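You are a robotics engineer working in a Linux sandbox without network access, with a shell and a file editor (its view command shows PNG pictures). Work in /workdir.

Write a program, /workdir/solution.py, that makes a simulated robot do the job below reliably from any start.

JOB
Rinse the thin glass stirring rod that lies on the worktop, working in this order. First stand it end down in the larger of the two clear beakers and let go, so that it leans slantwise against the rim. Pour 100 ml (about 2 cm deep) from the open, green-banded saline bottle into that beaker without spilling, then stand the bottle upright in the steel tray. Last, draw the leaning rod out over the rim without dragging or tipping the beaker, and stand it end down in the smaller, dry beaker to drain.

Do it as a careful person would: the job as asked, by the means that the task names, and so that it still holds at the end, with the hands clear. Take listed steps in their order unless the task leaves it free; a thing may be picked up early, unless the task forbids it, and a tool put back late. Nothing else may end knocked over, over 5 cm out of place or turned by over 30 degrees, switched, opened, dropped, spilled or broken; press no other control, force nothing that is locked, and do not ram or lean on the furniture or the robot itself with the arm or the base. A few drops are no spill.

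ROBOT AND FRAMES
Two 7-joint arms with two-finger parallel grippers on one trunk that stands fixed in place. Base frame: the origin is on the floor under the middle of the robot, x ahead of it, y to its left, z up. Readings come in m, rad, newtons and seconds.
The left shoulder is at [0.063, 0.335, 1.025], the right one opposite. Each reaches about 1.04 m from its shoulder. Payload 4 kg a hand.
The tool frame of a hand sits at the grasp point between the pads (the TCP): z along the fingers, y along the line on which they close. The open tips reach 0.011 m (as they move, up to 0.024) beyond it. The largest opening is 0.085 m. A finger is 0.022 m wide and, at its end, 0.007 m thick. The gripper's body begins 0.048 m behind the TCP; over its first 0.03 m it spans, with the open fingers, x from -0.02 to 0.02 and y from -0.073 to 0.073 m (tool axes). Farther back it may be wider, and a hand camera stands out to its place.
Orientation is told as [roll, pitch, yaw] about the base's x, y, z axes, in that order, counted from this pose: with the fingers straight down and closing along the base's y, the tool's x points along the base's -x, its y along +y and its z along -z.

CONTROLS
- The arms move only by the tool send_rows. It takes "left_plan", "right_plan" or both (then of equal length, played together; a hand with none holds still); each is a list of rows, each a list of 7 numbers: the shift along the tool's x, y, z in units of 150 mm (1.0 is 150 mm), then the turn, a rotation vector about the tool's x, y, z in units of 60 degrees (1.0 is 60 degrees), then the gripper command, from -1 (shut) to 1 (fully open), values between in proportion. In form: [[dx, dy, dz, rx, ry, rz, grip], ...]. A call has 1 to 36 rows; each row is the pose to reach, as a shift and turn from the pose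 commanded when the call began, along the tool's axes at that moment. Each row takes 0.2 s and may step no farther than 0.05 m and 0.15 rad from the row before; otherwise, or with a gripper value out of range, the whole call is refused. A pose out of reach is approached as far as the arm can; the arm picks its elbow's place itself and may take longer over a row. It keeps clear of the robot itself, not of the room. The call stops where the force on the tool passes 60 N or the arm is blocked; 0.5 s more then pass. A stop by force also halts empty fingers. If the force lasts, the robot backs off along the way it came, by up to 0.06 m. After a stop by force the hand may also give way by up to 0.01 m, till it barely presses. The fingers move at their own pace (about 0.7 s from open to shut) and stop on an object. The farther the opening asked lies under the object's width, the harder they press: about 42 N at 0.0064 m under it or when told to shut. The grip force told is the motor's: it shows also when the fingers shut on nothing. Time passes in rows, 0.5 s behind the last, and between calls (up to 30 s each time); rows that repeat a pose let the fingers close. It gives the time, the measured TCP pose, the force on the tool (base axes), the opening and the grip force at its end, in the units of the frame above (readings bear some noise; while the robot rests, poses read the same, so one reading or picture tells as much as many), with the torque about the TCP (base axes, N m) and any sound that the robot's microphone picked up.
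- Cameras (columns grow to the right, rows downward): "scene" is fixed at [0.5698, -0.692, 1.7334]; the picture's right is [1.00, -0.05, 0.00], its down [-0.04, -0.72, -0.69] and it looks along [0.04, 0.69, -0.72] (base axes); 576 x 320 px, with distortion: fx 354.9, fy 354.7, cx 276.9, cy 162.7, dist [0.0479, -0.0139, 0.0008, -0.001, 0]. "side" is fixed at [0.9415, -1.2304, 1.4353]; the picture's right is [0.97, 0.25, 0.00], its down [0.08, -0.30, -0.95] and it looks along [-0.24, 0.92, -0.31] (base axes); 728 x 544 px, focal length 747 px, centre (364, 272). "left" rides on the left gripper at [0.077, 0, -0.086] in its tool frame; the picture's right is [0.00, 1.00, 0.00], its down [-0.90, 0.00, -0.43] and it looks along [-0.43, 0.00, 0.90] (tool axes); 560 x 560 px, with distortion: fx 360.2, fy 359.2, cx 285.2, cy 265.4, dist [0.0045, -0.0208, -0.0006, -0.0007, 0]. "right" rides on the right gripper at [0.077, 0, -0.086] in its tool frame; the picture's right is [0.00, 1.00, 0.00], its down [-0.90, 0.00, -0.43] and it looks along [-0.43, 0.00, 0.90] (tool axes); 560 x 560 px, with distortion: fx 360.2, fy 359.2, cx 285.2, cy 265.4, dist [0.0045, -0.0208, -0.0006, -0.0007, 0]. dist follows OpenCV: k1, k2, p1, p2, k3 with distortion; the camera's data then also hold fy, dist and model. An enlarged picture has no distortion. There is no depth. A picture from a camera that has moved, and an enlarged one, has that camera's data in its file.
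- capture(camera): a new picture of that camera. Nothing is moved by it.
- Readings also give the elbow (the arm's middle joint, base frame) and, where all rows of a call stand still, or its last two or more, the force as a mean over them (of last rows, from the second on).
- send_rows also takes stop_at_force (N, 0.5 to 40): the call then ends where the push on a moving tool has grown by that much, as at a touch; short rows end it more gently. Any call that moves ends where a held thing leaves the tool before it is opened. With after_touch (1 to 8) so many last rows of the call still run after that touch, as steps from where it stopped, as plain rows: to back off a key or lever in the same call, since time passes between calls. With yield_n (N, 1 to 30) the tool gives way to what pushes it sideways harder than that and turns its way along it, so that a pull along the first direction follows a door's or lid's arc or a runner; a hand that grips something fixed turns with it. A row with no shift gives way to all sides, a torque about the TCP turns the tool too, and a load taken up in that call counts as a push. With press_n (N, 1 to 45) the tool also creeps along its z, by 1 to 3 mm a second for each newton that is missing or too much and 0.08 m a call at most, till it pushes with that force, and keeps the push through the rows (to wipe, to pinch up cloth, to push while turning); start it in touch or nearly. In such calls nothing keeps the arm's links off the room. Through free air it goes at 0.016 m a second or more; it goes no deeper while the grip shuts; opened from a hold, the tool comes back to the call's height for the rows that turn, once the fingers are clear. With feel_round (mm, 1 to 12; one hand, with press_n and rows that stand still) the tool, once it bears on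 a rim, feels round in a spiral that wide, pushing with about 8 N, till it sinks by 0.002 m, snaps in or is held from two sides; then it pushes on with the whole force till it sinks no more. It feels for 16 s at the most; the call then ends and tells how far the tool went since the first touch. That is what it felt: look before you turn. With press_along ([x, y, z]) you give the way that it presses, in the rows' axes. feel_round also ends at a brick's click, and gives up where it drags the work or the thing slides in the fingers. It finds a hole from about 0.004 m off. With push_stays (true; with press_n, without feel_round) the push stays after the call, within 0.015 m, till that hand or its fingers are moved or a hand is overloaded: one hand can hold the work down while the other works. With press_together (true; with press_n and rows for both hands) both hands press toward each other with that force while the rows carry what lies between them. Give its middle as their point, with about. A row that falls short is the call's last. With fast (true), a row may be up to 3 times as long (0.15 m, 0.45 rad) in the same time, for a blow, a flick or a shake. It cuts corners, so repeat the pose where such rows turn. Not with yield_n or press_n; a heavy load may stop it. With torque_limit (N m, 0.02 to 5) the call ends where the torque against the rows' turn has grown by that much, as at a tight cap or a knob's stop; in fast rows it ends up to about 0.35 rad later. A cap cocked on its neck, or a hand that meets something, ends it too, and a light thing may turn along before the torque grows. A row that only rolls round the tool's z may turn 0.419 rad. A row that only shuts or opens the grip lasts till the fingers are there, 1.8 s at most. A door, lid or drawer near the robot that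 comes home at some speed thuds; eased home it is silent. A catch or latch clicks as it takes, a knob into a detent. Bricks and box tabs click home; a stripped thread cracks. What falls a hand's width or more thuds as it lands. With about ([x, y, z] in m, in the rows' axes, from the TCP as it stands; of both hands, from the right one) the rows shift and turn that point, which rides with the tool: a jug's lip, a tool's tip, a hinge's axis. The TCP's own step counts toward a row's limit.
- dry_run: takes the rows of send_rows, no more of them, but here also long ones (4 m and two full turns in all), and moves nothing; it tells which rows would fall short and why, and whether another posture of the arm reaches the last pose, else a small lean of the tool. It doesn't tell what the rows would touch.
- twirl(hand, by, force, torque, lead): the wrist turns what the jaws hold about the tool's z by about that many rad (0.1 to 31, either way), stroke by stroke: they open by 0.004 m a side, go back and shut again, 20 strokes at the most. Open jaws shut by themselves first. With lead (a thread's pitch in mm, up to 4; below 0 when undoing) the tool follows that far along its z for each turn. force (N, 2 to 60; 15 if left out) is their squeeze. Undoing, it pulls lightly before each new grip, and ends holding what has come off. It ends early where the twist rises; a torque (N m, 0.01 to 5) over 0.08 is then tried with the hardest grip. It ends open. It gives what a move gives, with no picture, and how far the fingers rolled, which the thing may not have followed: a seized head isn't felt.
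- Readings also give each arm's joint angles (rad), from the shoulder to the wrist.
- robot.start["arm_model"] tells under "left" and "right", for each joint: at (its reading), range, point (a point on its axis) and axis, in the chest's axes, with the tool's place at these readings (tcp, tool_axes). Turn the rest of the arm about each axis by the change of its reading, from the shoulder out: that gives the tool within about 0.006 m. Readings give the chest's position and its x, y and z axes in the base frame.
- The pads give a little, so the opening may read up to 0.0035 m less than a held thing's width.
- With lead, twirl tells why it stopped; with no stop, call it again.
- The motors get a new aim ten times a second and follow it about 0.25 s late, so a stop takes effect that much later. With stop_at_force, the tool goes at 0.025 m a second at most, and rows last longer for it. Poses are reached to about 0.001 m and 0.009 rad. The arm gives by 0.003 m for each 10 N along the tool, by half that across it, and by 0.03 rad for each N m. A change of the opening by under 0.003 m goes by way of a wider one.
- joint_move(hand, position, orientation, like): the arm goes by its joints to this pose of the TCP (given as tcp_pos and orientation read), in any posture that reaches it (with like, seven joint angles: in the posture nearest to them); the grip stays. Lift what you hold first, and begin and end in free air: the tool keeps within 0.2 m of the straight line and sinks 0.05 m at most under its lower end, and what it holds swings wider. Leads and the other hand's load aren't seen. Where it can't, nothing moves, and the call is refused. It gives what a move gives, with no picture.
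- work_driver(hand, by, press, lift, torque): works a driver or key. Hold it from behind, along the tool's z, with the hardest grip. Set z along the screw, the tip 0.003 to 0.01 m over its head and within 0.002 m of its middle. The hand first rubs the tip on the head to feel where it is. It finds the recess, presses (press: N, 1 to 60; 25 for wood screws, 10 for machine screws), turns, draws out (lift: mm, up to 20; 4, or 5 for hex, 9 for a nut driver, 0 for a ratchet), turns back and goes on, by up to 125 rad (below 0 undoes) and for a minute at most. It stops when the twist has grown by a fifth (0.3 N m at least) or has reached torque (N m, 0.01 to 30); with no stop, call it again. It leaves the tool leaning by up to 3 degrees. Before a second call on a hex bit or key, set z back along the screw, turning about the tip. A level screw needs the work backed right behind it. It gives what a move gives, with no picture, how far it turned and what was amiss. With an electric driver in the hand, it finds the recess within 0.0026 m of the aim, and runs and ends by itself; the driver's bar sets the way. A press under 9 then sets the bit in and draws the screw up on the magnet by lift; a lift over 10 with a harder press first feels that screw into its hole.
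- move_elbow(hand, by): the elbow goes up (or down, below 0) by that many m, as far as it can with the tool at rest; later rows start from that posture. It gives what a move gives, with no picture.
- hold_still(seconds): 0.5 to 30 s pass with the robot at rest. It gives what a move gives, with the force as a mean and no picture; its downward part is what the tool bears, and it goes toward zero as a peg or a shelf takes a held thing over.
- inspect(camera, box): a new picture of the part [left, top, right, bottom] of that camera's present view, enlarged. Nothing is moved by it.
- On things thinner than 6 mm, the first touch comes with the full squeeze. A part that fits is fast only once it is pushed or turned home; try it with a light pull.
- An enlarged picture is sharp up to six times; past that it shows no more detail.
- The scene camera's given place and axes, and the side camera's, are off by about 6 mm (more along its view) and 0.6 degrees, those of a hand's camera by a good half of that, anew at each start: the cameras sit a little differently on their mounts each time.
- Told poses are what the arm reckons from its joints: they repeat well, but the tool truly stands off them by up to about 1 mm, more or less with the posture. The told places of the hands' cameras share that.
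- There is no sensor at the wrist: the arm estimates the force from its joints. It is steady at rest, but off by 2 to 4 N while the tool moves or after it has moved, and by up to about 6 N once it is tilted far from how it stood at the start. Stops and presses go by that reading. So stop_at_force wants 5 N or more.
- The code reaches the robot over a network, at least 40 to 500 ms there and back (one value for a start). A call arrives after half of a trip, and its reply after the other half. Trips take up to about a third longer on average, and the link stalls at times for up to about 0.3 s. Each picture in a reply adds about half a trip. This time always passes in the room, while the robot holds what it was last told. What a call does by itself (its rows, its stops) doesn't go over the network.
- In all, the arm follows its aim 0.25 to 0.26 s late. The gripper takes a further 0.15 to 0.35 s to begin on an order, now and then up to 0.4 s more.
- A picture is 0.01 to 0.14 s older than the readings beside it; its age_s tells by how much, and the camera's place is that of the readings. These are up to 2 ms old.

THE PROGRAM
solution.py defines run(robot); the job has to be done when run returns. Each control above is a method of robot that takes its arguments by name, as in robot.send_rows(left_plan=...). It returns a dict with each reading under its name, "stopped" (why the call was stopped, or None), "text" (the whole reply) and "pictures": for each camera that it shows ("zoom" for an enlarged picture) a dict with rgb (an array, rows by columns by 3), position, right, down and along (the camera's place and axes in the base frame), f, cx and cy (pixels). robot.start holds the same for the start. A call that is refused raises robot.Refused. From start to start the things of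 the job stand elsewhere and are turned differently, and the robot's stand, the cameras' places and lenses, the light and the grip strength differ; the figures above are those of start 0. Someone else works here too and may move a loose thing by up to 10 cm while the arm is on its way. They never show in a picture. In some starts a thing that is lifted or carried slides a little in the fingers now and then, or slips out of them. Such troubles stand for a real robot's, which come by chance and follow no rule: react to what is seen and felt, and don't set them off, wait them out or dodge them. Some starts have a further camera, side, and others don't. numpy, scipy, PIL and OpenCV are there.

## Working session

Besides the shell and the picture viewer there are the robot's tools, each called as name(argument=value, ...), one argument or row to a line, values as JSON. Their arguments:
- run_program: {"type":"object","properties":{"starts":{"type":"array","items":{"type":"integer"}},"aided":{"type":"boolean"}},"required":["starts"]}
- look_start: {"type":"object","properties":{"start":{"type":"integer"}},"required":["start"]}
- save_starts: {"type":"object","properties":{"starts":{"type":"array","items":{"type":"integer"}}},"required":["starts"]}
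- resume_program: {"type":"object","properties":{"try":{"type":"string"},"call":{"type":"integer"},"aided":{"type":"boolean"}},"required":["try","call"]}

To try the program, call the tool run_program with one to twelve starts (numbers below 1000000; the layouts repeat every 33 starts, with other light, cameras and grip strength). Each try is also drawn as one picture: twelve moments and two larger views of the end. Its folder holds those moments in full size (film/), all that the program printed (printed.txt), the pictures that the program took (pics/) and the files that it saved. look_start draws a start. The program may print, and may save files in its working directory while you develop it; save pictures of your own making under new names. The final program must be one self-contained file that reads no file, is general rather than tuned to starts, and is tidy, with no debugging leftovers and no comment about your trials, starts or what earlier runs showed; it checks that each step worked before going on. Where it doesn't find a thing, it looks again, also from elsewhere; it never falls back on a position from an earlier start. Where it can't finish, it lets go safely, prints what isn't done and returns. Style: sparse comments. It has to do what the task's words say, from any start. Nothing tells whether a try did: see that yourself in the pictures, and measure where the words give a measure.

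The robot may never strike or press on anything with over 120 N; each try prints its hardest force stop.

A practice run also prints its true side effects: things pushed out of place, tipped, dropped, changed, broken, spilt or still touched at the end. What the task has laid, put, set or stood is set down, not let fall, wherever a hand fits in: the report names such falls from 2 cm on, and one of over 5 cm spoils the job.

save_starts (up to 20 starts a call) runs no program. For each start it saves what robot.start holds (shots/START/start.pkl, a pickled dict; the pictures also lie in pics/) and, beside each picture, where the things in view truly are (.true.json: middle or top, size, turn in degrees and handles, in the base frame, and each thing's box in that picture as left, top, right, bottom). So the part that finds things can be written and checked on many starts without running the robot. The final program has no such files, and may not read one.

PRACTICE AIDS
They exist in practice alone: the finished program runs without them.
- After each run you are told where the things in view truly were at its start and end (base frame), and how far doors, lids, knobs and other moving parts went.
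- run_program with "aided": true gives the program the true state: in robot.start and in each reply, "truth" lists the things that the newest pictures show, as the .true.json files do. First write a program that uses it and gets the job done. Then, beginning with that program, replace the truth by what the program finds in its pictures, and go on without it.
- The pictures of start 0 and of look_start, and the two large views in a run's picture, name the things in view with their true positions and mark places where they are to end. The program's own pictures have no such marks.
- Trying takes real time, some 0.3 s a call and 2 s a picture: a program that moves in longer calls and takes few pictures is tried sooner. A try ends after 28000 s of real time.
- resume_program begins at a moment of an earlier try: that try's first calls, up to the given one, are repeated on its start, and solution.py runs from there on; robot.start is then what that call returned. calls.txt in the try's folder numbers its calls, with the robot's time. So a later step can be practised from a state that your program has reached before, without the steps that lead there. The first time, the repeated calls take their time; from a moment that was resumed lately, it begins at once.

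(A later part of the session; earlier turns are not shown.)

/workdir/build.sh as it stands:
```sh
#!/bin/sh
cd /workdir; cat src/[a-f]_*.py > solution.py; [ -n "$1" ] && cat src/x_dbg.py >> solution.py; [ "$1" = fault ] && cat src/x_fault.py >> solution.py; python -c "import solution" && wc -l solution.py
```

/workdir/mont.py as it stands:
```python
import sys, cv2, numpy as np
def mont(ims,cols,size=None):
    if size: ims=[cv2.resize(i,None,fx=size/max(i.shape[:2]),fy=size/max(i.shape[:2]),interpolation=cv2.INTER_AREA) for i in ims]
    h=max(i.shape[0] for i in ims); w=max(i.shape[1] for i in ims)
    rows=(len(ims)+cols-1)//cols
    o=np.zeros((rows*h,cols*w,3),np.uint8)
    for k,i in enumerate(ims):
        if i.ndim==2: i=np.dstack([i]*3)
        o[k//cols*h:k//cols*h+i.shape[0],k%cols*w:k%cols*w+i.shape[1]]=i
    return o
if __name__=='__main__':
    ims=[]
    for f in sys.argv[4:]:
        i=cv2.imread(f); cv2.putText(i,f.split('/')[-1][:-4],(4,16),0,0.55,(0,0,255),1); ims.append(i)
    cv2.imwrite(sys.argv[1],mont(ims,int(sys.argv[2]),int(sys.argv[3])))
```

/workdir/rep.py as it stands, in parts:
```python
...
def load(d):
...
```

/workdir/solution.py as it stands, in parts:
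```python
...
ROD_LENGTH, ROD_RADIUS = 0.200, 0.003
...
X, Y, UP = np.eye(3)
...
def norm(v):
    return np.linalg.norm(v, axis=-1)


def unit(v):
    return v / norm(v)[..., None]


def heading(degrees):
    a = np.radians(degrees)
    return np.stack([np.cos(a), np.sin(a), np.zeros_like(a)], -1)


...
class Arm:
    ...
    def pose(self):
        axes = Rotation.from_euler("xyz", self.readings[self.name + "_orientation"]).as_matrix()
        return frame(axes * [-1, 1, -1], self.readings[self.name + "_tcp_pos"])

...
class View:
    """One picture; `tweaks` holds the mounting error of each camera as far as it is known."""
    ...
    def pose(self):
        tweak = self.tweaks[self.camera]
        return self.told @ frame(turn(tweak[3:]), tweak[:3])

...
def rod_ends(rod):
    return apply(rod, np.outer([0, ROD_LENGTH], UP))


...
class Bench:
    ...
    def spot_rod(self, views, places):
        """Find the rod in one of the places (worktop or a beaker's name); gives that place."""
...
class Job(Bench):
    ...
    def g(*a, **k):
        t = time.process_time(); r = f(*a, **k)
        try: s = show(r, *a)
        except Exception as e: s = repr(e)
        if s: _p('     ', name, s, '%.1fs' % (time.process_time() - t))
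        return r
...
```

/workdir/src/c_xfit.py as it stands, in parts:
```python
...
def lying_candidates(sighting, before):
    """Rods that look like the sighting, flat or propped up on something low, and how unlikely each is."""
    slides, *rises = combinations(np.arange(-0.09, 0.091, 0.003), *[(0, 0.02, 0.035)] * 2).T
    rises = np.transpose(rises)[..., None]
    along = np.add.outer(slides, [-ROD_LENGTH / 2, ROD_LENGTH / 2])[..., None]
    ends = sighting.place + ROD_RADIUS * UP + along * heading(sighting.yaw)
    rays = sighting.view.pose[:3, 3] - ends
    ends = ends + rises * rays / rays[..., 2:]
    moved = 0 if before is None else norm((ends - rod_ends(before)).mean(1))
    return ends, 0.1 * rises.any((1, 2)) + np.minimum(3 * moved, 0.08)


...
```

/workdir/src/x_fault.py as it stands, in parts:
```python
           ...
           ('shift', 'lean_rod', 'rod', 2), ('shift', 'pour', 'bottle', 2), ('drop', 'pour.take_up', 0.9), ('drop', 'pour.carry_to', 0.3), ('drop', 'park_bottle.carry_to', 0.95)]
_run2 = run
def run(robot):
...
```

```bash
cd /workdir && python - <<'E'
import re
p='src/x_fault.py'
s=open(p).read()
s=s.replace("_run2 = run","""_FAULTS = [('drop', 'lean_rod.carry_to', 0.3), ('drop', 'lean_rod.carry_to', 0.5), ('drop', 'lean_rod.carry_to', 0.7), ('drop', 'lean_rod.carry_to', 0.85),
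           ('drop', 'drain_rod.carry_to', 0.3), ('drop', 'drain_rod.carry_to', 0.6), ('drop', 'drain_rod.take_up', 0.95), ('drop', 'pour.take_up', 0.9)]
_run2 = run""")
open(p,'w').write(s)
E
./build.sh fault; python -c "print([(s,s%33,s%33%8) for s in range(330,342)])"
```

```text
1612 solution.py
[(330, 0, 0), (331, 1, 1), (332, 2, 2), (333, 3, 3), (334, 4, 4), (335, 5, 5), (336, 6, 6), (337, 7, 7), (338, 8, 0), (339, 9, 1), (340, 10, 2), (341, 11, 3)]
```

run_program(
  starts=[330,331,332,333,334,335,336,337,339,340],
  aided=true,
)

```text
start 330: the program ran to its end; ended at 364 s after 181 calls; force stops 0; side effects: none; picture: runs/021_start330/film.png
truly, at the start (base frame, m): glass stirring rod middle [0.7, -0.18, 0.873], turned 180.0 degrees; waste beaker middle [0.769, 0.0, 0.927], turned -178.0 degrees; saline bottle middle [0.888, -0.064, 0.941], turned -154.0 degrees; spare steel tray top [0.9, -0.222, 0.873], turned -90.0 degrees; lab beaker middle [0.962, 0.148, 0.917], turned 2.0 degrees
truly, at the end (base frame, m): glass stirring rod middle [0.967, 0.122, 0.959], turned -7.0 degrees; waste beaker middle [0.769, 0.0, 0.927], turned -178.0 degrees; saline bottle middle [0.899, -0.221, 0.945], turned -164.0 degrees; spare steel tray top [0.9, -0.222, 0.873], turned -90.0 degrees; lab beaker middle [0.962, 0.147, 0.917], turned 2.0 degrees; water dispenser pump middle [0.837, 0.26, 1.075], slid to -0.0 (shut 0.0, open 0.024); measuring cylinder middle [1.07, 0.15, 0.995], turned 180.0 degrees; water dispenser bottle middle [0.85, 0.26, 0.958], turned 180.0 degrees; bottle cap middle [0.97, 0.08, 0.878], turned 180.0 degrees; funnel middle [1.05, -0.05, 0.932], turned 180.0 degrees; spare steel tray middle [0.9,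 -0.222, 0.879], turned -90.0 degrees
truly, parts that move: water dispenser pump slides from 0 (shut) to 24 (open) mm: -0 at the start, -0 to -0 on the way, -0 at the end; right checking bench door turns from 0 (shut) to 108 (open) degrees: 0 at the start, 0 to 0 on the way, 0 at the end; dial turns from 0 (shut) to 355 (open) degrees: 0 at the start, 0 to 0 on the way, 0 at the end
HARNESS ('drop', 'lean_rod.carry_to', 0.3)
Could not lean the rod in the large beaker: the rod is not in the hand
In the beaker: 52 ml
In the beaker: 90 ml
In the beaker: 100 ml
Done

start 331: the program ran to its end; ended at 356 s after 180 calls; force stops 0; side effects: none; picture: runs/021_start331/film.png
truly, at the start (base frame, m): glass stirring rod middle [0.65, -0.13, 0.873], turned 180.0 degrees; waste beaker middle [0.663, 0.051, 0.927], turned 155.0 degrees; saline bottle middle [0.73, 0.182, 0.941], turned 17.0 degrees; spare steel tray top [0.85, -0.172, 0.873], turned -90.0 degrees; lab beaker middle [0.822, 0.17, 0.917], turned 180.0 degrees
truly, at the end (base frame, m): glass stirring rod middle [0.832, 0.148, 0.959], turned 20.0 degrees; waste beaker middle [0.663, 0.051, 0.927], turned 155.0 degrees; saline bottle middle [0.849, -0.17, 0.945], turned 40.0 degrees; spare steel tray top [0.85, -0.172, 0.873], turned -90.0 degrees; lab beaker middle [0.822, 0.17, 0.917], turned 180.0 degrees; water dispenser pump middle [0.787, 0.31, 1.075], slid to -0.0 (shut 0.0, open 0.024); water dispenser bottle middle [0.8, 0.31, 0.958], turned 180.0 degrees; bottle cap middle [0.92, 0.13, 0.878], turned 180.0 degrees; measuring cylinder middle [1.02, 0.2, 0.995], turned 180.0 degrees; funnel middle [1.0, 0.0, 0.932], turned 180.0 degrees; spare steel tray middle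 [0.85, -0.172, 0.879], turned -90.0 degrees
truly, parts that move: water dispenser pump slides from 0 (shut) to 24 (open) mm: -0 at the start, -0 to -0 on the way, -0 at the end; right checking bench door turns from 0 (shut) to 108 (open) degrees: 0 at the start, 0 to 0 on the way, 0 at the end
HARNESS ('drop', 'lean_rod.carry_to', 0.5)
Could not lean the rod in the large beaker: the rod is not in the hand
In the beaker: 50 ml
In the beaker: 90 ml
In the beaker: 97 ml
Done

start 332: the program ran to its end; ended at 432 s after 182 calls; force stops 0; side effects: none; picture: runs/021_start332/film.png
truly, at the start (base frame, m): glass stirring rod middle [0.7, -0.13, 0.873], turned 180.0 degrees; waste beaker middle [0.735, 0.123, 0.927], turned -68.0 degrees; saline bottle middle [0.666, 0.248, 0.941], turned 153.0 degrees; spare steel tray top [0.837, -0.318, 0.873], turned 98.0 degrees; lab beaker middle [0.856, 0.19, 0.917], turned -13.0 degrees
truly, at the end (base frame, m): glass stirring rod middle [0.876, 0.172, 0.959], turned 2.0 degrees; waste beaker middle [0.735, 0.122, 0.927], turned -67.0 degrees; saline bottle middle [0.835, -0.316, 0.945], turned 152.0 degrees; spare steel tray top [0.837, -0.318, 0.873], turned 98.0 degrees; lab beaker middle [0.856, 0.19, 0.917], turned -13.0 degrees; water dispenser pump middle [0.837, 0.31, 1.075], slid to -0.0 (shut 0.0, open 0.024); water dispenser bottle middle [0.85, 0.31, 0.958], turned 180.0 degrees; bottle cap middle [0.97, 0.13, 0.878], turned 180.0 degrees; measuring cylinder middle [1.07, 0.2, 0.995], turned 180.0 degrees; funnel middle [1.05, 0.0, 0.932], turned 180.0 degrees
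truly, parts that move: water dispenser pump slides from 0 (shut) to 24 (open) mm: -0 at the start, -0 to -0 on the way, -0 at the end; right checking bench door turns from 0 (shut) to 108 (open) degrees: 0 at the start, 0 to 0 on the way, 0 at the end; dial turns from 0 (shut) to 355 (open) degrees: 0 at the start, 0 to 0 on the way, 0 at the end
HARNESS ('drop', 'lean_rod.carry_to', 0.7)
Could not lean the rod in the large beaker: the rod is not in the hand
In the beaker: 60 ml
In the beaker: 89 ml
In the beaker: 98 ml
Done

start 333: the program ran to its end; ended at 355 s after 182 calls; force stops 0; side effects: none; picture: runs/021_start333/film.png
truly, at the start (base frame, m): glass stirring rod middle [0.65, -0.18, 0.873], turned 180.0 degrees; waste beaker middle [0.851, -0.028, 0.927], turned 106.0 degrees; saline bottle middle [0.691, 0.153, 0.941], turned -169.0 degrees; spare steel tray top [0.79, -0.189, 0.873], turned -7.0 degrees; lab beaker middle [0.927, 0.159, 0.917], turned 2.0 degrees
truly, at the end (base frame, m): glass stirring rod middle [0.917, 0.137, 0.959], turned -23.0 degrees; waste beaker middle [0.851, -0.028, 0.927], turned 106.0 degrees; saline bottle middle [0.79, -0.186, 0.945], turned -179.0 degrees; spare steel tray top [0.79, -0.189, 0.873], turned -7.0 degrees; lab beaker middle [0.927, 0.159, 0.917], turned 2.0 degrees; water dispenser pump middle [0.787, 0.26, 1.075], slid to -0.0 (shut 0.0, open 0.024); water dispenser bottle middle [0.8, 0.26, 0.958], turned 180.0 degrees; measuring cylinder middle [1.02, 0.15, 0.995], turned 180.0 degrees; bottle cap middle [0.92, 0.08, 0.878], turned 180.0 degrees; funnel middle [1.0, -0.05, 0.932], turned 180.0 degrees; spare steel tray middle [0.79, -0.189, 0.879], turned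 -7.0 degrees
truly, parts that move: water dispenser pump slides from 0 (shut) to 24 (open) mm: -0 at the start, -0 to -0 on the way, -0 at the end; right checking bench door turns from 0 (shut) to 108 (open) degrees: 0 at the start, 0 to 0 on the way, 0 at the end
HARNESS ('drop', 'lean_rod.carry_to', 0.85)
Could not lean the rod in the large beaker: the rod is not in the hand
In the beaker: 56 ml
In the beaker: 92 ml
In the beaker: 100 ml
Done

start 334: the program ran to its end; ended at 358 s after 179 calls; force stops 0; side effects: none; picture: runs/021_start334/film.png
truly, at the start (base frame, m): glass stirring rod middle [0.65, -0.18, 0.873], turned 180.0 degrees; waste beaker middle [0.814, -0.013, 0.927], turned -159.0 degrees; saline bottle middle [0.727, 0.111, 0.941], turned -77.0 degrees; spare steel tray top [0.791, -0.36, 0.873], turned -96.0 degrees; lab beaker middle [0.852, 0.159, 0.917], turned 177.0 degrees
truly, at the end (base frame, m): glass stirring rod middle [0.932, 0.117, 0.877], turned 96.0 degrees; waste beaker middle [0.814, -0.013, 0.927], turned -159.0 degrees; saline bottle middle [0.795, -0.364, 0.945], turned -77.0 degrees; spare steel tray top [0.791, -0.36, 0.873], turned -96.0 degrees; lab beaker middle [0.852, 0.159, 0.917], turned 177.0 degrees; batch card middle [0.62, -0.38, 0.87], turned -92.0 degrees
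truly, parts that move: water dispenser pump slides from 0 (shut) to 24 (open) mm: -0 at the start, -0 to -0 on the way, -0 at the end; right checking bench door turns from 0 (shut) to 108 (open) degrees: 0 at the start, 0 to 0 on the way, 0 at the end; dial turns from 0 (shut) to 355 (open) degrees: 0 at the start, 0 to 0 on the way, 0 at the end
HARNESS ('drop', 'drain_rod.carry_to', 0.3)
In the beaker: 54 ml
In the beaker: 91 ml
In the beaker: 101 ml
Could not stand the rod in the small beaker: the rod is not in the hand
Could not stand the rod in the small beaker: there is no clear way to the rod
Could not stand the rod in the small beaker: there is no clear way to the rod
Could not stand the rod in the small beaker: there is no clear way to the rod
Could not stand the rod in the small beaker: there is no clear way to the rod
Could not stand the rod in the small beaker: there is no clear way to the rod
Not done: stand the rod in the small beaker

start 335: the program ran to its end; ended at 375 s after 168 calls; force stops 0; side effects: none; picture: runs/021_start335/film.png
truly, at the start (base frame, m): glass stirring rod middle [0.65, -0.18, 0.873], turned 180.0 degrees; waste beaker middle [0.603, 0.018, 0.927], turned -1.0 degrees; saline bottle middle [0.617, 0.313, 0.941], turned 36.0 degrees; spare steel tray top [0.753, -0.296, 0.873], turned -86.0 degrees; lab beaker middle [0.836, 0.106, 0.917], turned -16.0 degrees
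truly, at the end (base frame, m): glass stirring rod middle [0.843, 0.081, 0.959], turned 30.0 degrees; waste beaker middle [0.603, 0.018, 0.927], turned -1.0 degrees; saline bottle middle [0.753, -0.294, 0.945], turned 39.0 degrees; spare steel tray top [0.753, -0.296, 0.873], turned -86.0 degrees; lab beaker middle [0.836, 0.106, 0.917], turned -16.0 degrees; water dispenser pump middle [0.787, 0.26, 1.075], slid to -0.0 (shut 0.0, open 0.024); bottle cap middle [0.92, 0.08, 0.878], turned 180.0 degrees; water dispenser bottle middle [0.8, 0.26, 0.958], turned 180.0 degrees; measuring cylinder middle [1.02, 0.15, 0.995], turned 180.0 degrees; funnel middle [1.0, -0.05, 0.932], turned 180.0 degrees; spare steel tray middle [0.753, -0.296, 0.879], turned -86.0 degrees; rubber stamp middle [1.02, -0.22, 0.909], turned 180.0 degrees
truly, parts that move: water dispenser pump slides from 0 (shut) to 24 (open) mm: -0 at the start, -0 to -0 on the way, -0 at the end; right checking bench door turns from 0 (shut) to 108 (open) degrees: 0 at the start, 0 to 0 on the way, 0 at the end; dial turns from 0 (shut) to 355 (open) degrees: 0 at the start, 0 to 0 on the way, 0 at the end
HARNESS ('drop', 'drain_rod.carry_to', 0.6)
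In the beaker: 56 ml
In the beaker: 97 ml
Could not stand the rod in the small beaker: the rod is not in the hand
Done

start 336: the program ran to its end; ended at 336 s after 173 calls; force stops 0; side effects: none; picture: runs/021_start336/film.png
truly, at the start (base frame, m): glass stirring rod middle [0.65, -0.13, 0.873], turned 180.0 degrees; waste beaker middle [0.696, 0.07, 0.927], turned 86.0 degrees; saline bottle middle [0.556, 0.148, 0.941], turned -16.0 degrees; spare steel tray top [0.735, -0.221, 0.873], turned -90.0 degrees; lab beaker middle [0.839, 0.167, 0.917], turned -19.0 degrees
truly, at the end (base frame, m): glass stirring rod middle [0.836, 0.143, 0.96], turned 55.0 degrees; waste beaker middle [0.696, 0.072, 0.927], turned 87.0 degrees; saline bottle middle [0.732, -0.216, 0.945], turned -25.0 degrees; spare steel tray top [0.735, -0.221, 0.873], turned -90.0 degrees; lab beaker middle [0.839, 0.167, 0.917], turned -19.0 degrees; water dispenser pump middle [0.787, 0.31, 1.075], slid to -0.0 (shut 0.0, open 0.024); water dispenser bottle middle [0.8, 0.31, 0.958], turned 180.0 degrees; bottle cap middle [0.92, 0.13, 0.878], turned 180.0 degrees; measuring cylinder middle [1.02, 0.2, 0.995], turned 180.0 degrees; funnel middle [1.0, 0.0, 0.932], turned 180.0 degrees; spare steel tray middle [0.735, -0.221, 0.879], turned -90.0 degrees
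truly, parts that move: water dispenser pump slides from 0 (shut) to 24 (open) mm: -0 at the start, -0 to -0 on the way, -0 at the end; right checking bench door turns from 0 (shut) to 108 (open) degrees: 0 at the start, 0 to 0 on the way, 0 at the end
HARNESS ('drop', 'drain_rod.take_up', 0.95)
In the beaker: 66 ml
In the beaker: 92 ml
In the beaker: 99 ml
Could not stand the rod in the small beaker: the rod is not in the hand
Done

start 337: the program ran to its end; ended at 391 s after 166 calls; force stops 0; side effects: none; picture: runs/021_start337/film.png
truly, at the start (base frame, m): glass stirring rod middle [0.65, -0.18, 0.873], turned 180.0 degrees; waste beaker middle [0.714, -0.064, 0.927], turned -176.0 degrees; saline bottle middle [0.602, 0.094, 0.941], turned 11.0 degrees; spare steel tray top [0.85, -0.222, 0.873], turned -90.0 degrees; lab beaker middle [0.818, 0.088, 0.917], turned 153.0 degrees
truly, at the end (base frame, m): glass stirring rod middle [0.811, 0.065, 0.96], turned -33.0 degrees; waste beaker middle [0.714, -0.064, 0.927], turned -176.0 degrees; saline bottle middle [0.851, -0.223, 0.945], turned 35.0 degrees; spare steel tray top [0.85, -0.222, 0.873], turned -90.0 degrees; lab beaker middle [0.818, 0.088, 0.917], turned 153.0 degrees; water dispenser pump middle [0.787, 0.26, 1.075], slid to -0.0 (shut 0.0, open 0.024); water dispenser bottle middle [0.8, 0.26, 0.958], turned 180.0 degrees; bottle cap middle [0.92, 0.08, 0.878], turned 180.0 degrees; measuring cylinder middle [1.02, 0.15, 0.995], turned 180.0 degrees; funnel middle [1.0, -0.05, 0.932], turned 180.0 degrees; spare steel tray middle [0.85, -0.222, 0.879], turned -90.0 degrees
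truly, parts that move: water dispenser pump slides from 0 (shut) to 24 (open) mm: -0 at the start, -0 to -0 on the way, -0 at the end; right checking bench door turns from 0 (shut) to 108 (open) degrees: 0 at the start, 0 to 0 on the way, 0 at the end
HARNESS ('drop', 'pour.take_up', 0.9)
Could not pour the saline: the bottle slid in the fingers
In the beaker: 50 ml
In the beaker: 94 ml
Done

start 339: the program ran to its end; ended at 566 s after 221 calls; force stops 0; side effects: stir rod was dropped, not set down; picture: runs/021_start339/film.png
truly, at the start (base frame, m): glass stirring rod middle [0.7, -0.23, 0.873], turned 180.0 degrees; waste beaker middle [0.614, 0.031, 0.927], turned 21.0 degrees; saline bottle middle [0.76, 0.059, 0.941], turned -49.0 degrees; spare steel tray top [0.855, -0.307, 0.873], turned 89.0 degrees; lab beaker middle [0.872, 0.083, 0.917], turned 13.0 degrees
truly, at the end (base frame, m): glass stirring rod middle [0.74, -0.296, 0.883], turned 40.0 degrees; waste beaker middle [0.614, 0.031, 0.927], turned 21.0 degrees; saline bottle middle [0.76, 0.059, 0.941], turned -49.0 degrees; spare steel tray top [0.855, -0.307, 0.873], turned 89.0 degrees; lab beaker middle [0.872, 0.083, 0.917], turned 13.0 degrees; batch card middle [0.67, -0.43, 0.87], turned -92.0 degrees; spare steel tray middle [0.855, -0.307, 0.879], turned 89.0 degrees
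truly, parts that move: water dispenser pump slides from 0 (shut) to 24 (open) mm: -0 at the start, -0 to -0 on the way, -0 at the end; right checking bench door turns from 0 (shut) to 108 (open) degrees: 0 at the start, 0 to 0 on the way, 0 at the end
HARNESS ('drop', 'lean_rod.carry_to', 0.5)
Could not lean the rod in the large beaker: the rod is not in the hand
Could not lean the rod in the large beaker: the rod is not in the hand
Could not lean the rod in the large beaker: the rod is not in the hand
Could not lean the rod in the large beaker: the rod is not in the hand
Could not lean the rod in the large beaker: the rod is not in the hand
Could not lean the rod in the large beaker: the rod is not in the hand
Not done: lean the rod in the large beaker; pour the saline; stand the bottle in the tray; stand the rod in the small beaker

start 340: the program ran to its end; ended at 360 s after 180 calls; force stops 0; side effects: none; picture: runs/021_start340/film.png
truly, at the start (base frame, m): glass stirring rod middle [0.65, -0.23, 0.873], turned 180.0 degrees; waste beaker middle [0.613, -0.053, 0.927], turned 24.0 degrees; saline bottle middle [0.642, 0.216, 0.941], turned 18.0 degrees; spare steel tray top [0.78, -0.148, 0.873], turned -90.0 degrees; lab beaker middle [0.702, 0.062, 0.917], turned -75.0 degrees
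truly, at the end (base frame, m): glass stirring rod middle [0.709, 0.037, 0.959], turned -26.0 degrees; waste beaker middle [0.613, -0.053, 0.927], turned 24.0 degrees; saline bottle middle [0.785, -0.145, 0.945], turned 18.0 degrees; spare steel tray top [0.78, -0.148, 0.873], turned -90.0 degrees; lab beaker middle [0.702, 0.062, 0.917], turned -75.0 degrees; water dispenser pump middle [0.787, 0.21, 1.075], slid to -0.0 (shut 0.0, open 0.024); water dispenser bottle middle [0.8, 0.21, 0.958], turned 180.0 degrees; spare steel tray middle [0.78, -0.148, 0.879], turned -90.0 degrees; bottle cap middle [0.92, 0.03, 0.878], turned 180.0 degrees; measuring cylinder middle [1.02, 0.1, 0.995], turned 180.0 degrees
truly, parts that move: water dispenser pump slides from 0 (shut) to 24 (open) mm: -0 at the start, -0 to -0 on the way, -0 at the end; right checking bench door turns from 0 (shut) to 108 (open) degrees: 0 at the start, 0 to 0 on the way, 0 at the end
HARNESS ('drop', 'lean_rod.carry_to', 0.7)
Could not lean the rod in the large beaker: the rod is not in the hand
In the beaker: 62 ml
In the beaker: 89 ml
In the beaker: 106 ml
Done
```

```bash
cd /workdir && grep -E 'fit_rod|TRUTH glass|PRINT|send_rows|fetch_rod|HARNESS' runs/021_start339/trace.txt | sed -n 14,62p | cut -c1-200; cat show.py
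```

```text
HARNESS DROP
35 t118 send_rows right lean_rod.carry_to [0.6695, 0.0782, 1.1698] w 0.0 F [1.0, -5.0, -5.0]  ['thud, thud']
   TRUTH glass stirring rod [ 0.746 -0.29   0.884] yaw -93.0 tilt 83 [0.869, 0.899] in tool [-0.306  0.223  0.282]
PRINT Could not lean the rod in the large beaker: the rod is not in the hand
37 t122 send_rows right recover [0.6691, 0.0783, 1.1696] w 0.0367 F [1.2, -4.8, -5.2]  
      fit_rod [0.563 0.289 0.461] mid [ 0.745 -0.29   0.884] dir [-0.741  0.664 -0.1  ] 0.4s
      fit_rod [0.001 0.107 0.018] mid [0.631 0.038 0.956] dir [0.469 0.276 0.839] 0.4s
      fit_rod [-0.002  0.177  0.041] mid [0.895 0.078 0.955] dir [ 0.549 -0.006  0.836] 0.4s
      fetch_rod right 3.8 z [ 0.075 -0.067 -0.995] 2.2s
43 t158 send_rows right lean_rod.approach [0.5699, -0.2636, 1.1787] w 0.024 F [1.4, -3.6, -1.1]  
      fit_rod [0.526 0.459 0.465] mid [ 0.739 -0.284  0.883] dir [-0.743  0.66  -0.111] 0.3s
47 t166 send_rows right lean_rod.approach [0.6913, -0.2414, 0.9487] w 0.024 F [-0.5, -1.8, -1.5]  
      fit_rod [0.405 0.38  0.36 ] mid [ 0.725 -0.271  0.882] dir [-0.739  0.663 -0.121] 0.4s
51 t173 send_rows right lean_rod.approach [0.5685, -0.2639, 1.1786] w 0.024 F [0.2, -3.1, -0.5]  
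      fetch_rod right 3.7 z [ 0.09  -0.081 -0.993] 1.8s
53 t177 send_rows right lean_rod.approach [0.5703, -0.2452, 1.179] w 0.024 F [0.2, -2.4, -1.2]  
      fit_rod [0.472 0.437 0.454] mid [ 0.738 -0.283  0.883] dir [-0.746  0.657 -0.113] 0.5s
57 t184 send_rows right lean_rod.approach [0.5708, -0.2462, 1.1776] w 0.024 F [0.2, -2.3, -0.8]  
      fetch_rod right 3.7 z [ 0.085 -0.075 -0.994] 1.6s
59 t189 send_rows right lean_rod.approach [0.682, -0.2353, 0.9467] w 0.024 F [0.9, -1.8, -1.9]  
      fit_rod [0.392 0.368 0.357] mid [ 0.723 -0.269  0.882] dir [-0.74   0.661 -0.124] 0.3s
63 t197 send_rows right lean_rod.approach [0.5715, -0.2585, 1.1779] w 0.024 F [0.2, -2.7, -1.0]  
      fetch_rod right 3.6 z [ 0.093 -0.083 -0.992] 1.8s
65 t204 send_rows right lean_rod.approach [0.669, -0.2195, 0.9446] w 0.024 F [0.5, -1.5, -0.9]  
      fit_rod [0.373 0.355 0.369] mid [ 0.72  -0.266  0.881] dir [-0.744  0.655 -0.129] 0.4s
69 t210 send_rows right lean_rod [0.6635, -0.2163, 0.8995] w 0.024 F [-0.2, -1.3, -0.5]  
70 t213 send_rows right lean_rod [0.6636, -0.2164, 0.8947] w 0.024 F [-0.9, -1.2, 0.6] stopped in row 7 (right hand): the force on the tool changed by as much as was asked; the commanded pose now lies
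71 t214 send_rows right lean_rod [0.6637, -0.2161, 0.8961] w 0.024 F [-0.8, -1.3, -0.5]  
72 t216 send_rows right lean_rod.take_up [0.6637, -0.216, 0.8975] w 0.0 F [-1.0, -1.2, 2.8]  
PRINT Could not lean the rod in the large beaker: the rod is not in the hand
74 t220 send_rows right recover [0.664, -0.2161, 0.8966] w 0.0367 F [-1.2, -0.8, -0.7]  
   TRUTH glass stirring rod [ 0.75  -0.285  0.885] yaw -134.0 tilt 83 [0.869, 0.9] in tool [-0.108  0.005  0.025]
75 t223 send_rows right recover [0.5671, -0.2365, 1.1779] w 0.0367 F [-0.1, -1.8, -4.2]  
      fit_rod [0.606 0.294 0.402] mid [ 0.743 -0.28   0.884] dir [-0.741  0.662 -0.109] 0.3s
      fit_rod [ 0.012  0.018 -0.011] mid [0.636 0.035 0.958] dir [ 0.489 -0.178  0.854] 0.3s
      fit_rod [0.146 0.206 0.017] mid [0.893 0.078 0.951] dir [ 0.564 -0.017  0.825] 0.3s
      fetch_rod right 3.7 z [ 0.081 -0.073 -0.994] 1.6s
81 t246 send_rows right lean_rod.approach [0.5701, -0.256, 1.1782] w 0.024 F [0.5, -1.2, -0.8]  
      fit_rod [0.49 0.44 0.45] mid [ 0.743 -0.28   0.884] dir [-0.74   0.663 -0.113] 0.4s
85 t253 send_rows right lean_rod.approach [0.6883, -0.2315, 0.9481] w 0.024 F [0.4, -1.4, -0.6]  
      fit_rod [0.393 0.369 0.356] mid [ 0.729 -0.266  0.882] dir [-0.736  0.666 -0.124] 0.5s
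89 t261 send_rows right lean_rod.approach [0.5704, -0.2547, 1.1784] w 0.024 F [-0.7, -0.6, -2.2]  
      fetch_rod right 3.6 z [ 0.092 -0.083 -0.992] 1.9s
91 t265 send_rows right lean_rod.approach [0.5704, -0.242, 1.1789] w 0.024 F [0.5, 1.3, -0.8]  
      fit_rod [0.475 0.43  0.438] mid [ 0.741 -0.278  0.884] dir [-0.741  0.662 -0.113] 0.3s
95 t271 send_rows right lean_rod.approach [0.5702, -0.2427, 1.1777] w 0.024 F [0.8, 0.4, -0.7]  
      fetch_rod right 3.7 z [ 0.084 -0.075 -0.994] 1.5s
97 t276 send_rows right lean_rod.approach [0.6855, -0.2302, 0.9464] w 0.024 F [-0.2, -1.1, -0.8]  
      fit_rod [0.412 0.367 0.351] mid [ 0.728 -0.265  0.882] dir [-0.735  0.667 -0.123] 0.4s
import sys,pickle,cv2,re
from mont import mont
log=pickle.load(open(sys.argv[1]+'/log.pkl','rb')); ims=[]
for k in eval(sys.argv[2]):
    tag,cam,c=log[k][:3]
    i=c['rgb'][:,:,::-1].copy(); cv2.putText(i,f'{k} {cam} {tag}',(4,20),0,.6,(0,0,255),2); ims.append(i)
cv2.imwrite('v/'+(sys.argv[5] if len(sys.argv)>5 else 'a')+'.png',mont(ims,int(sys.argv[3]),int(sys.argv[4])))
```

```bash
cd /workdir && grep -E 'fit_rod|TRUTH glass|PRINT|send_rows|fetch_rod|HARNESS' runs/021_start334/trace.txt | grep -A16 -B4 'HARNESS DROP' | cut -c1-200; grep -E ' pic .*recover' runs/021_start334/trace.txt | head -6;  grep -E ' pic ' runs/021_start339/trace.txt | sed -n 18,40p
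```

```text
140 t282 send_rows right drain_rod [0.8391, 0.031, 1.0229] w 0.0353 F [-1.0, 0.0, 0.6]  
141 t284 send_rows right drain_rod.take_up [0.8391, 0.0298, 1.023] w 0.0058 F [-0.3, 0.4, 0.2]  
142 t286 send_rows right drain_rod.take_up [0.8562, 0.0588, 1.1633] w 0.0058 F [-1.1, 0.7, -0.6]  
   TRUTH glass stirring rod [0.84  0.031 1.1  ] yaw 38.0 tilt 148 [1.013, 1.187] in tool [-0.071 -0.001  0.007]
HARNESS DROP
146 t294 send_rows right drain_rod.carry_to [0.8602, 0.0744, 1.1439] w 0.0 F [-1.4, 2.3, -0.5]  ['thud, thud']
   TRUTH glass stirring rod [0.932 0.117 0.877] yaw 96.0 tilt 92 [0.87, 0.884] in tool [-0.246  0.084  0.103]
PRINT Could not stand the rod in the small beaker: the rod is not in the hand
148 t298 send_rows right recover [0.8603, 0.0743, 1.1441] w 0.0367 F [-0.6, 2.4, -0.9]  
149 t299 send_rows right recover [0.8007, 0.0772, 1.1787] w 0.0367 F [-1.4, 0.6, 0.2]  
      fit_rod [0.302 0.156 0.188] mid [0.922 0.088 0.874] dir [0.671 0.742 0.002] 0.3s
      fit_rod [0.196 0.008 0.007] mid [ 0.834 -0.017  0.957] dir [0.453 0.258 0.854] 0.4s
      fit_rod [-0.006  0.134 -0.002] mid [0.861 0.135 0.956] dir [ 0.304 -0.455  0.837] 0.3s
      fetch_rod right None 0.0s
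      fetch_rod left None 0.0s
PRINT Could not stand the rod in the small beaker: there is no clear way to the rod
155 t314 send_rows right recover [0.5803, -0.3146, 1.2137] w 0.0742 F [-0.7, 0.8, 1.1]  
      fit_rod [0.248 0.067 0.224] mid [0.861 0.041 0.892] dir [ 0.902  0.431 -0.017] 0.5s
      fit_rod [ 0.152 -0.003  0.001] mid [0.813 0.007 0.958] dir [0.304 0.419 0.856] 0.5s
      fit_rod [-0.029  0.151  0.009] mid [0.856 0.132 0.957] dir [-0.051 -0.533  0.845] 0.5s
      fetch_rod right None 0.0s
151 pic 85 right 360 recover
152 pic 86 left 360 recover
153 pic 87 scene 375 recover
157 pic 88 right 360 recover
158 pic 89 left 360 recover
159 pic 90 scene 375 recover
33 pic 17 left 895 lean_rod.carry_to
34 pic 18 scene 857 lean_rod.carry_to
39 pic 19 right 360 recover
40 pic 20 left 360 recover
41 pic 21 scene 373 recover
44 pic 22 right 360 lean_rod.approach
45 pic 23 left 1395 lean_rod.approach
46 pic 24 scene 684 lean_rod.approach
48 pic 25 right 360 lean_rod.approach
49 pic 26 left 1376 lean_rod.approach
50 pic 27 scene 679 lean_rod.approach
54 pic 28 right 360 lean_rod.approach
55 pic 29 left 1339 lean_rod.approach
56 pic 30 scene 661 lean_rod.approach
60 pic 31 right 360 lean_rod.approach
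61 pic 32 left 1376 lean_rod.approach
62 pic 33 scene 675 lean_rod.approach
66 pic 34 right 360 lean_rod.approach
67 pic 35 left 1340 lean_rod.approach
68 pic 36 scene 656 lean_rod.approach
77 pic 37 right 360 recover
78 pic 38 left 360 recover
79 pic 39 scene 373 recover
```

```bash
cd /workdir && python show.py runs/021_start339 '[22,23,24,25,26,27]' 3 500 a; python show.py runs/021_start334 '[85,86,88]' 3 540 b
```

```text
(no output)
```

View /workdir/v/a.png

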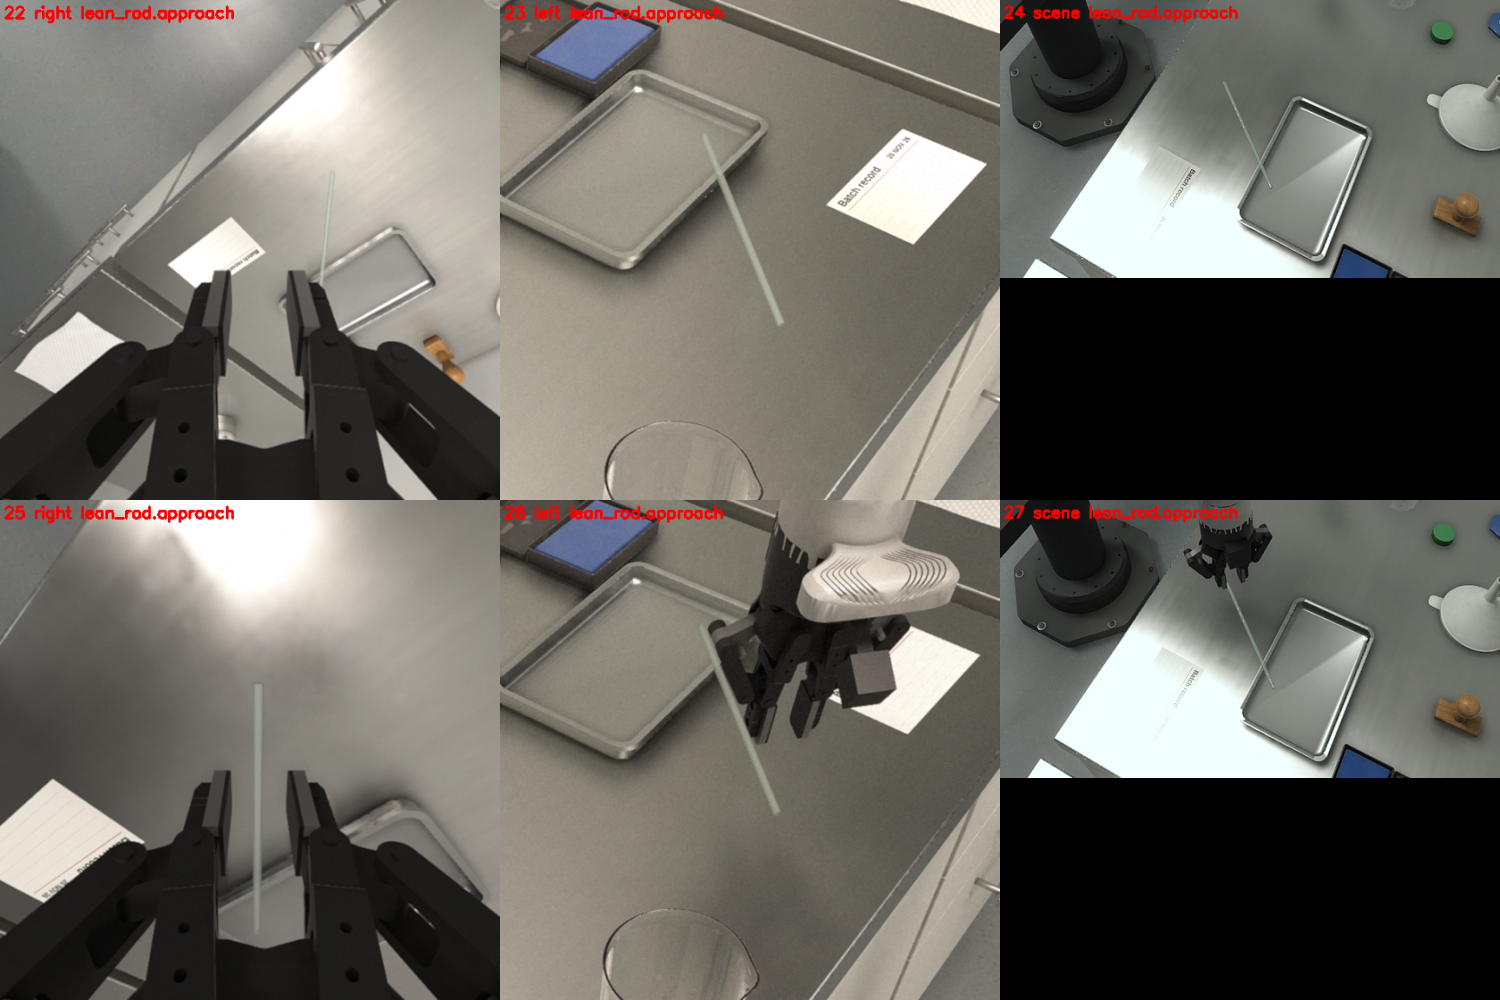

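View /workdir/v/b.png

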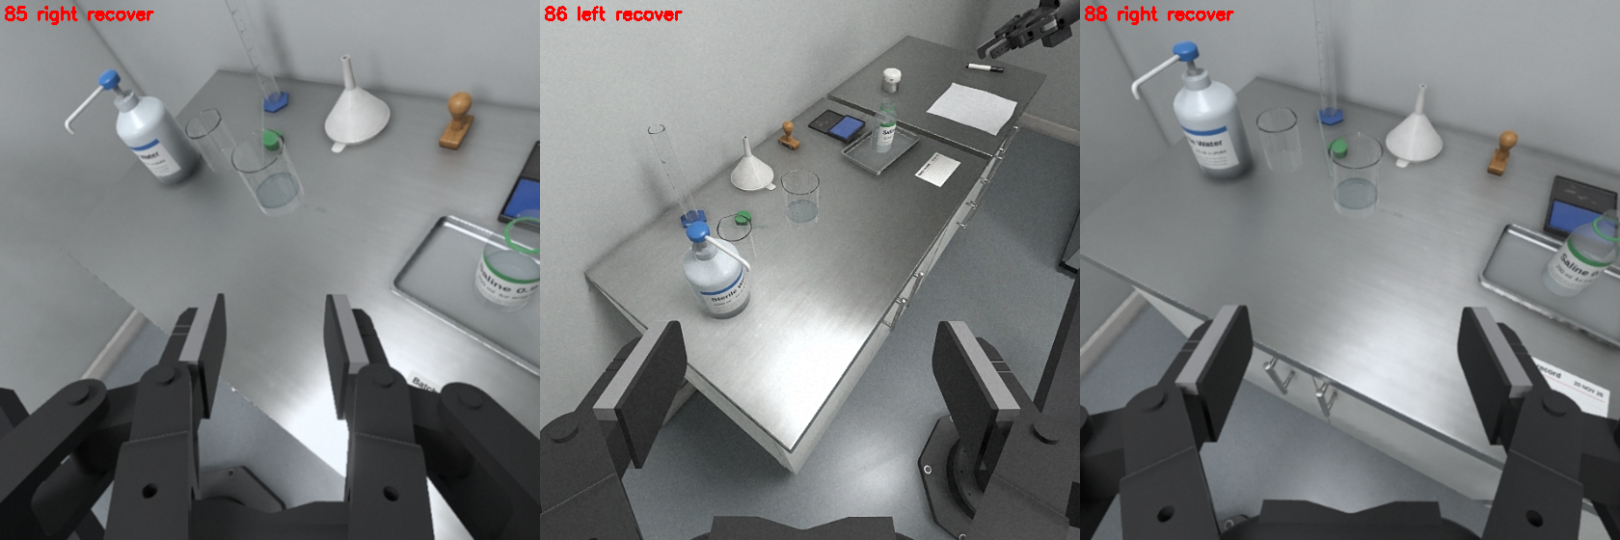

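```bash
cd /workdir && cp solution.py /tmp/old_solution.py && python - <<'E'
def sub(p,old,new):
    s=open(p).read(); assert s.count(old)==1,(p,old,s.count(old)); open(p,'w').write(s.replace(old,new))
sub('src/c_xfit.py','''    rises = np.transpose(rises)[..., None]
    along = np.add.outer(slides, [-ROD_LENGTH / 2, ROD_LENGTH / 2])[..., None]
    ends = sighting.place + ROD_RADIUS * UP + along * heading(sighting.yaw)
    rays = sighting.view.pose[:3, 3] - ends
    ends = ends + rises * rays / rays[..., 2:]
''','''    rises, halves = np.transpose(rises)[..., None], np.array([[-0.5], [0.5]]) * ROD_LENGTH
    ends = sighting.place + ROD_RADIUS * UP + (slides[:, None, None] + halves) * heading(sighting.yaw)
    rays = sighting.view.pose[:3, 3] - ends
    ends = ends + rises * rays / rays[..., 2:]
    ends = ends.mean(1, keepdims=True) + halves * unit(np.diff(ends, axis=1))
''')
E
./build.sh; cat > tly.py <<'E'
import sys,glob,pickle,numpy as np,importlib
sys.path.insert(0,'/tmp')
S=importlib.import_module(sys.argv[1])
np.set_printoptions(precision=1,suppress=True)
errs=[]
for d in sorted(sum((glob.glob('runs/'+p) for p in sys.argv[2:]),[])):
    log=pickle.load(open(d+'/log.pkl','rb')); out=[]
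    i=0
    while i<len(log)-2:
        e=log[i]
        if ('approach' in e[0] or e[0]=='recover') and e[1]!='scene' and log[i+1][1] in('left','right') and log[i+1][1]!=e[1]:
            grp=log[i:i+3] if log[i+2][1]=='scene' else log[i:i+2]
            tr=[t for g in grp for t in g[3] or [] if 'rod' in t['name'] and 'centre' in t]
            if tr and tr[0]['centre'][2]<.91:
                J=S.Job.__new__(S.Job); J.things=dict(e[5]); J.weights={'rod':0}; J.table=e[5]['large'][2]
                vs=[S.View(g[1],g[2],e[6]) for g in grp]
                if J.spot_rod(vs,['worktop']):
                    r=J.things['rod']; dv=S.rod_ends(r).mean(0)-tr[0]['centre']; a=abs(dv@r[:3,2]); c=np.linalg.norm(np.cross(dv,r[:3,2]))
                    out.append('%s%.0f/%.0f'%('R' if e[0]=='recover' else '',a*1e3,c*1e3)); errs.append((a,c))
                else: out.append('--')
            i+=len(grp)
        else: i+=1
    if len(out)>2: print(d[5:],' '.join(out[:14]))
print(len(errs),np.percentile(np.array(errs)*1e3,[50,90,97],axis=0).T)
E
(python tly.py old_solution '021_*' '016_*' '015_*' > /tmp/o1.txt &) ; python tly.py solution '021_*' '016_*' '015_*' > /tmp/o2.txt; sleep 5; cat /tmp/o1.txt; echo; cat /tmp/o2.txt
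```

```text
1495 solution.py
015_start111 R1/2 1/2 1/2
015_start112 1/2 2/2 2/1 2/2 4/2 2/1 R2/2 3/2 3/1 1/2 0/2 2/1 1/2 R1/2
015_start114 8/2 7/1 4/1 2/1 2/2
015_start122 2/1 1/1 1/2
016_start122 1/1 0/1 1/1
016_start132 1/0 0/0 R1/0 2/0 1/0
021_start330 0/2 1/2 R1/1 3/2 2/2
021_start331 1/0 1/1 R0/0 1/0 0/1
021_start332 0/2 0/2 R0/2 1/3 0/2
021_start333 2/2 0/2 R1/1 1/1 0/1
021_start334 1/1 2/2 R28/12 R97/39 R0/7 R1/12 R98/37
021_start335 1/1 2/1 R1/1 1/1 1/1
021_start339 1/1 0/1 R0/1 9/0 28/2 11/1 32/2 35/2 R8/1 9/1 28/1 11/1 30/1 35/1
021_start340 1/1 4/0 R7/1 5/2 5/2
139 [[ 1.6 28.3 35.3]
 [ 1.2  2.   6.6]]

015_start111 R1/2 1/2 1/2
015_start112 1/2 1/2 2/1 2/2 0/2 2/1 R0/2 3/2 3/1 2/2 2/2 2/1 0/2 R0/2
015_start114 3/1 2/2 4/1 2/1 2/2
015_start122 2/1 1/1 1/2
016_start122 1/1 0/1 1/1
016_start132 1/0 0/0 R1/0 2/0 1/0
021_start330 0/2 1/2 R1/1 3/2 2/2
021_start331 1/0 1/1 R0/0 1/0 0/1
021_start332 0/2 0/2 R0/2 1/3 0/2
021_start333 2/2 0/2 R1/1 1/1 0/1
021_start334 1/1 2/2 R28/12 R21/38 R0/7 R1/12 R21/37
021_start335 1/1 2/1 R1/1 1/1 1/1
021_start339 1/1 0/1 R1/1 1/0 0/1 0/1 0/1 1/1 R1/1 0/1 1/0 1/1 0/0 0/1
021_start340 1/1 4/0 R7/1 5/2 5/2
139 [[0.8 2.6 6.5]
 [1.2 2.1 6.7]]
```

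```bash
cd /workdir && python - <<'E'
p='src/x_fault.py'
s=open(p).read()
s=s.replace("_run2 = run","""_FAULTS = [('drop', 'lean_rod.carry_to', f) for f in (0.4, 0.5, 0.6, 0.75)]
_run2 = run""",1)
open(p,'w').write(s)
E
./build.sh fault
```

```text
1613 solution.py
```

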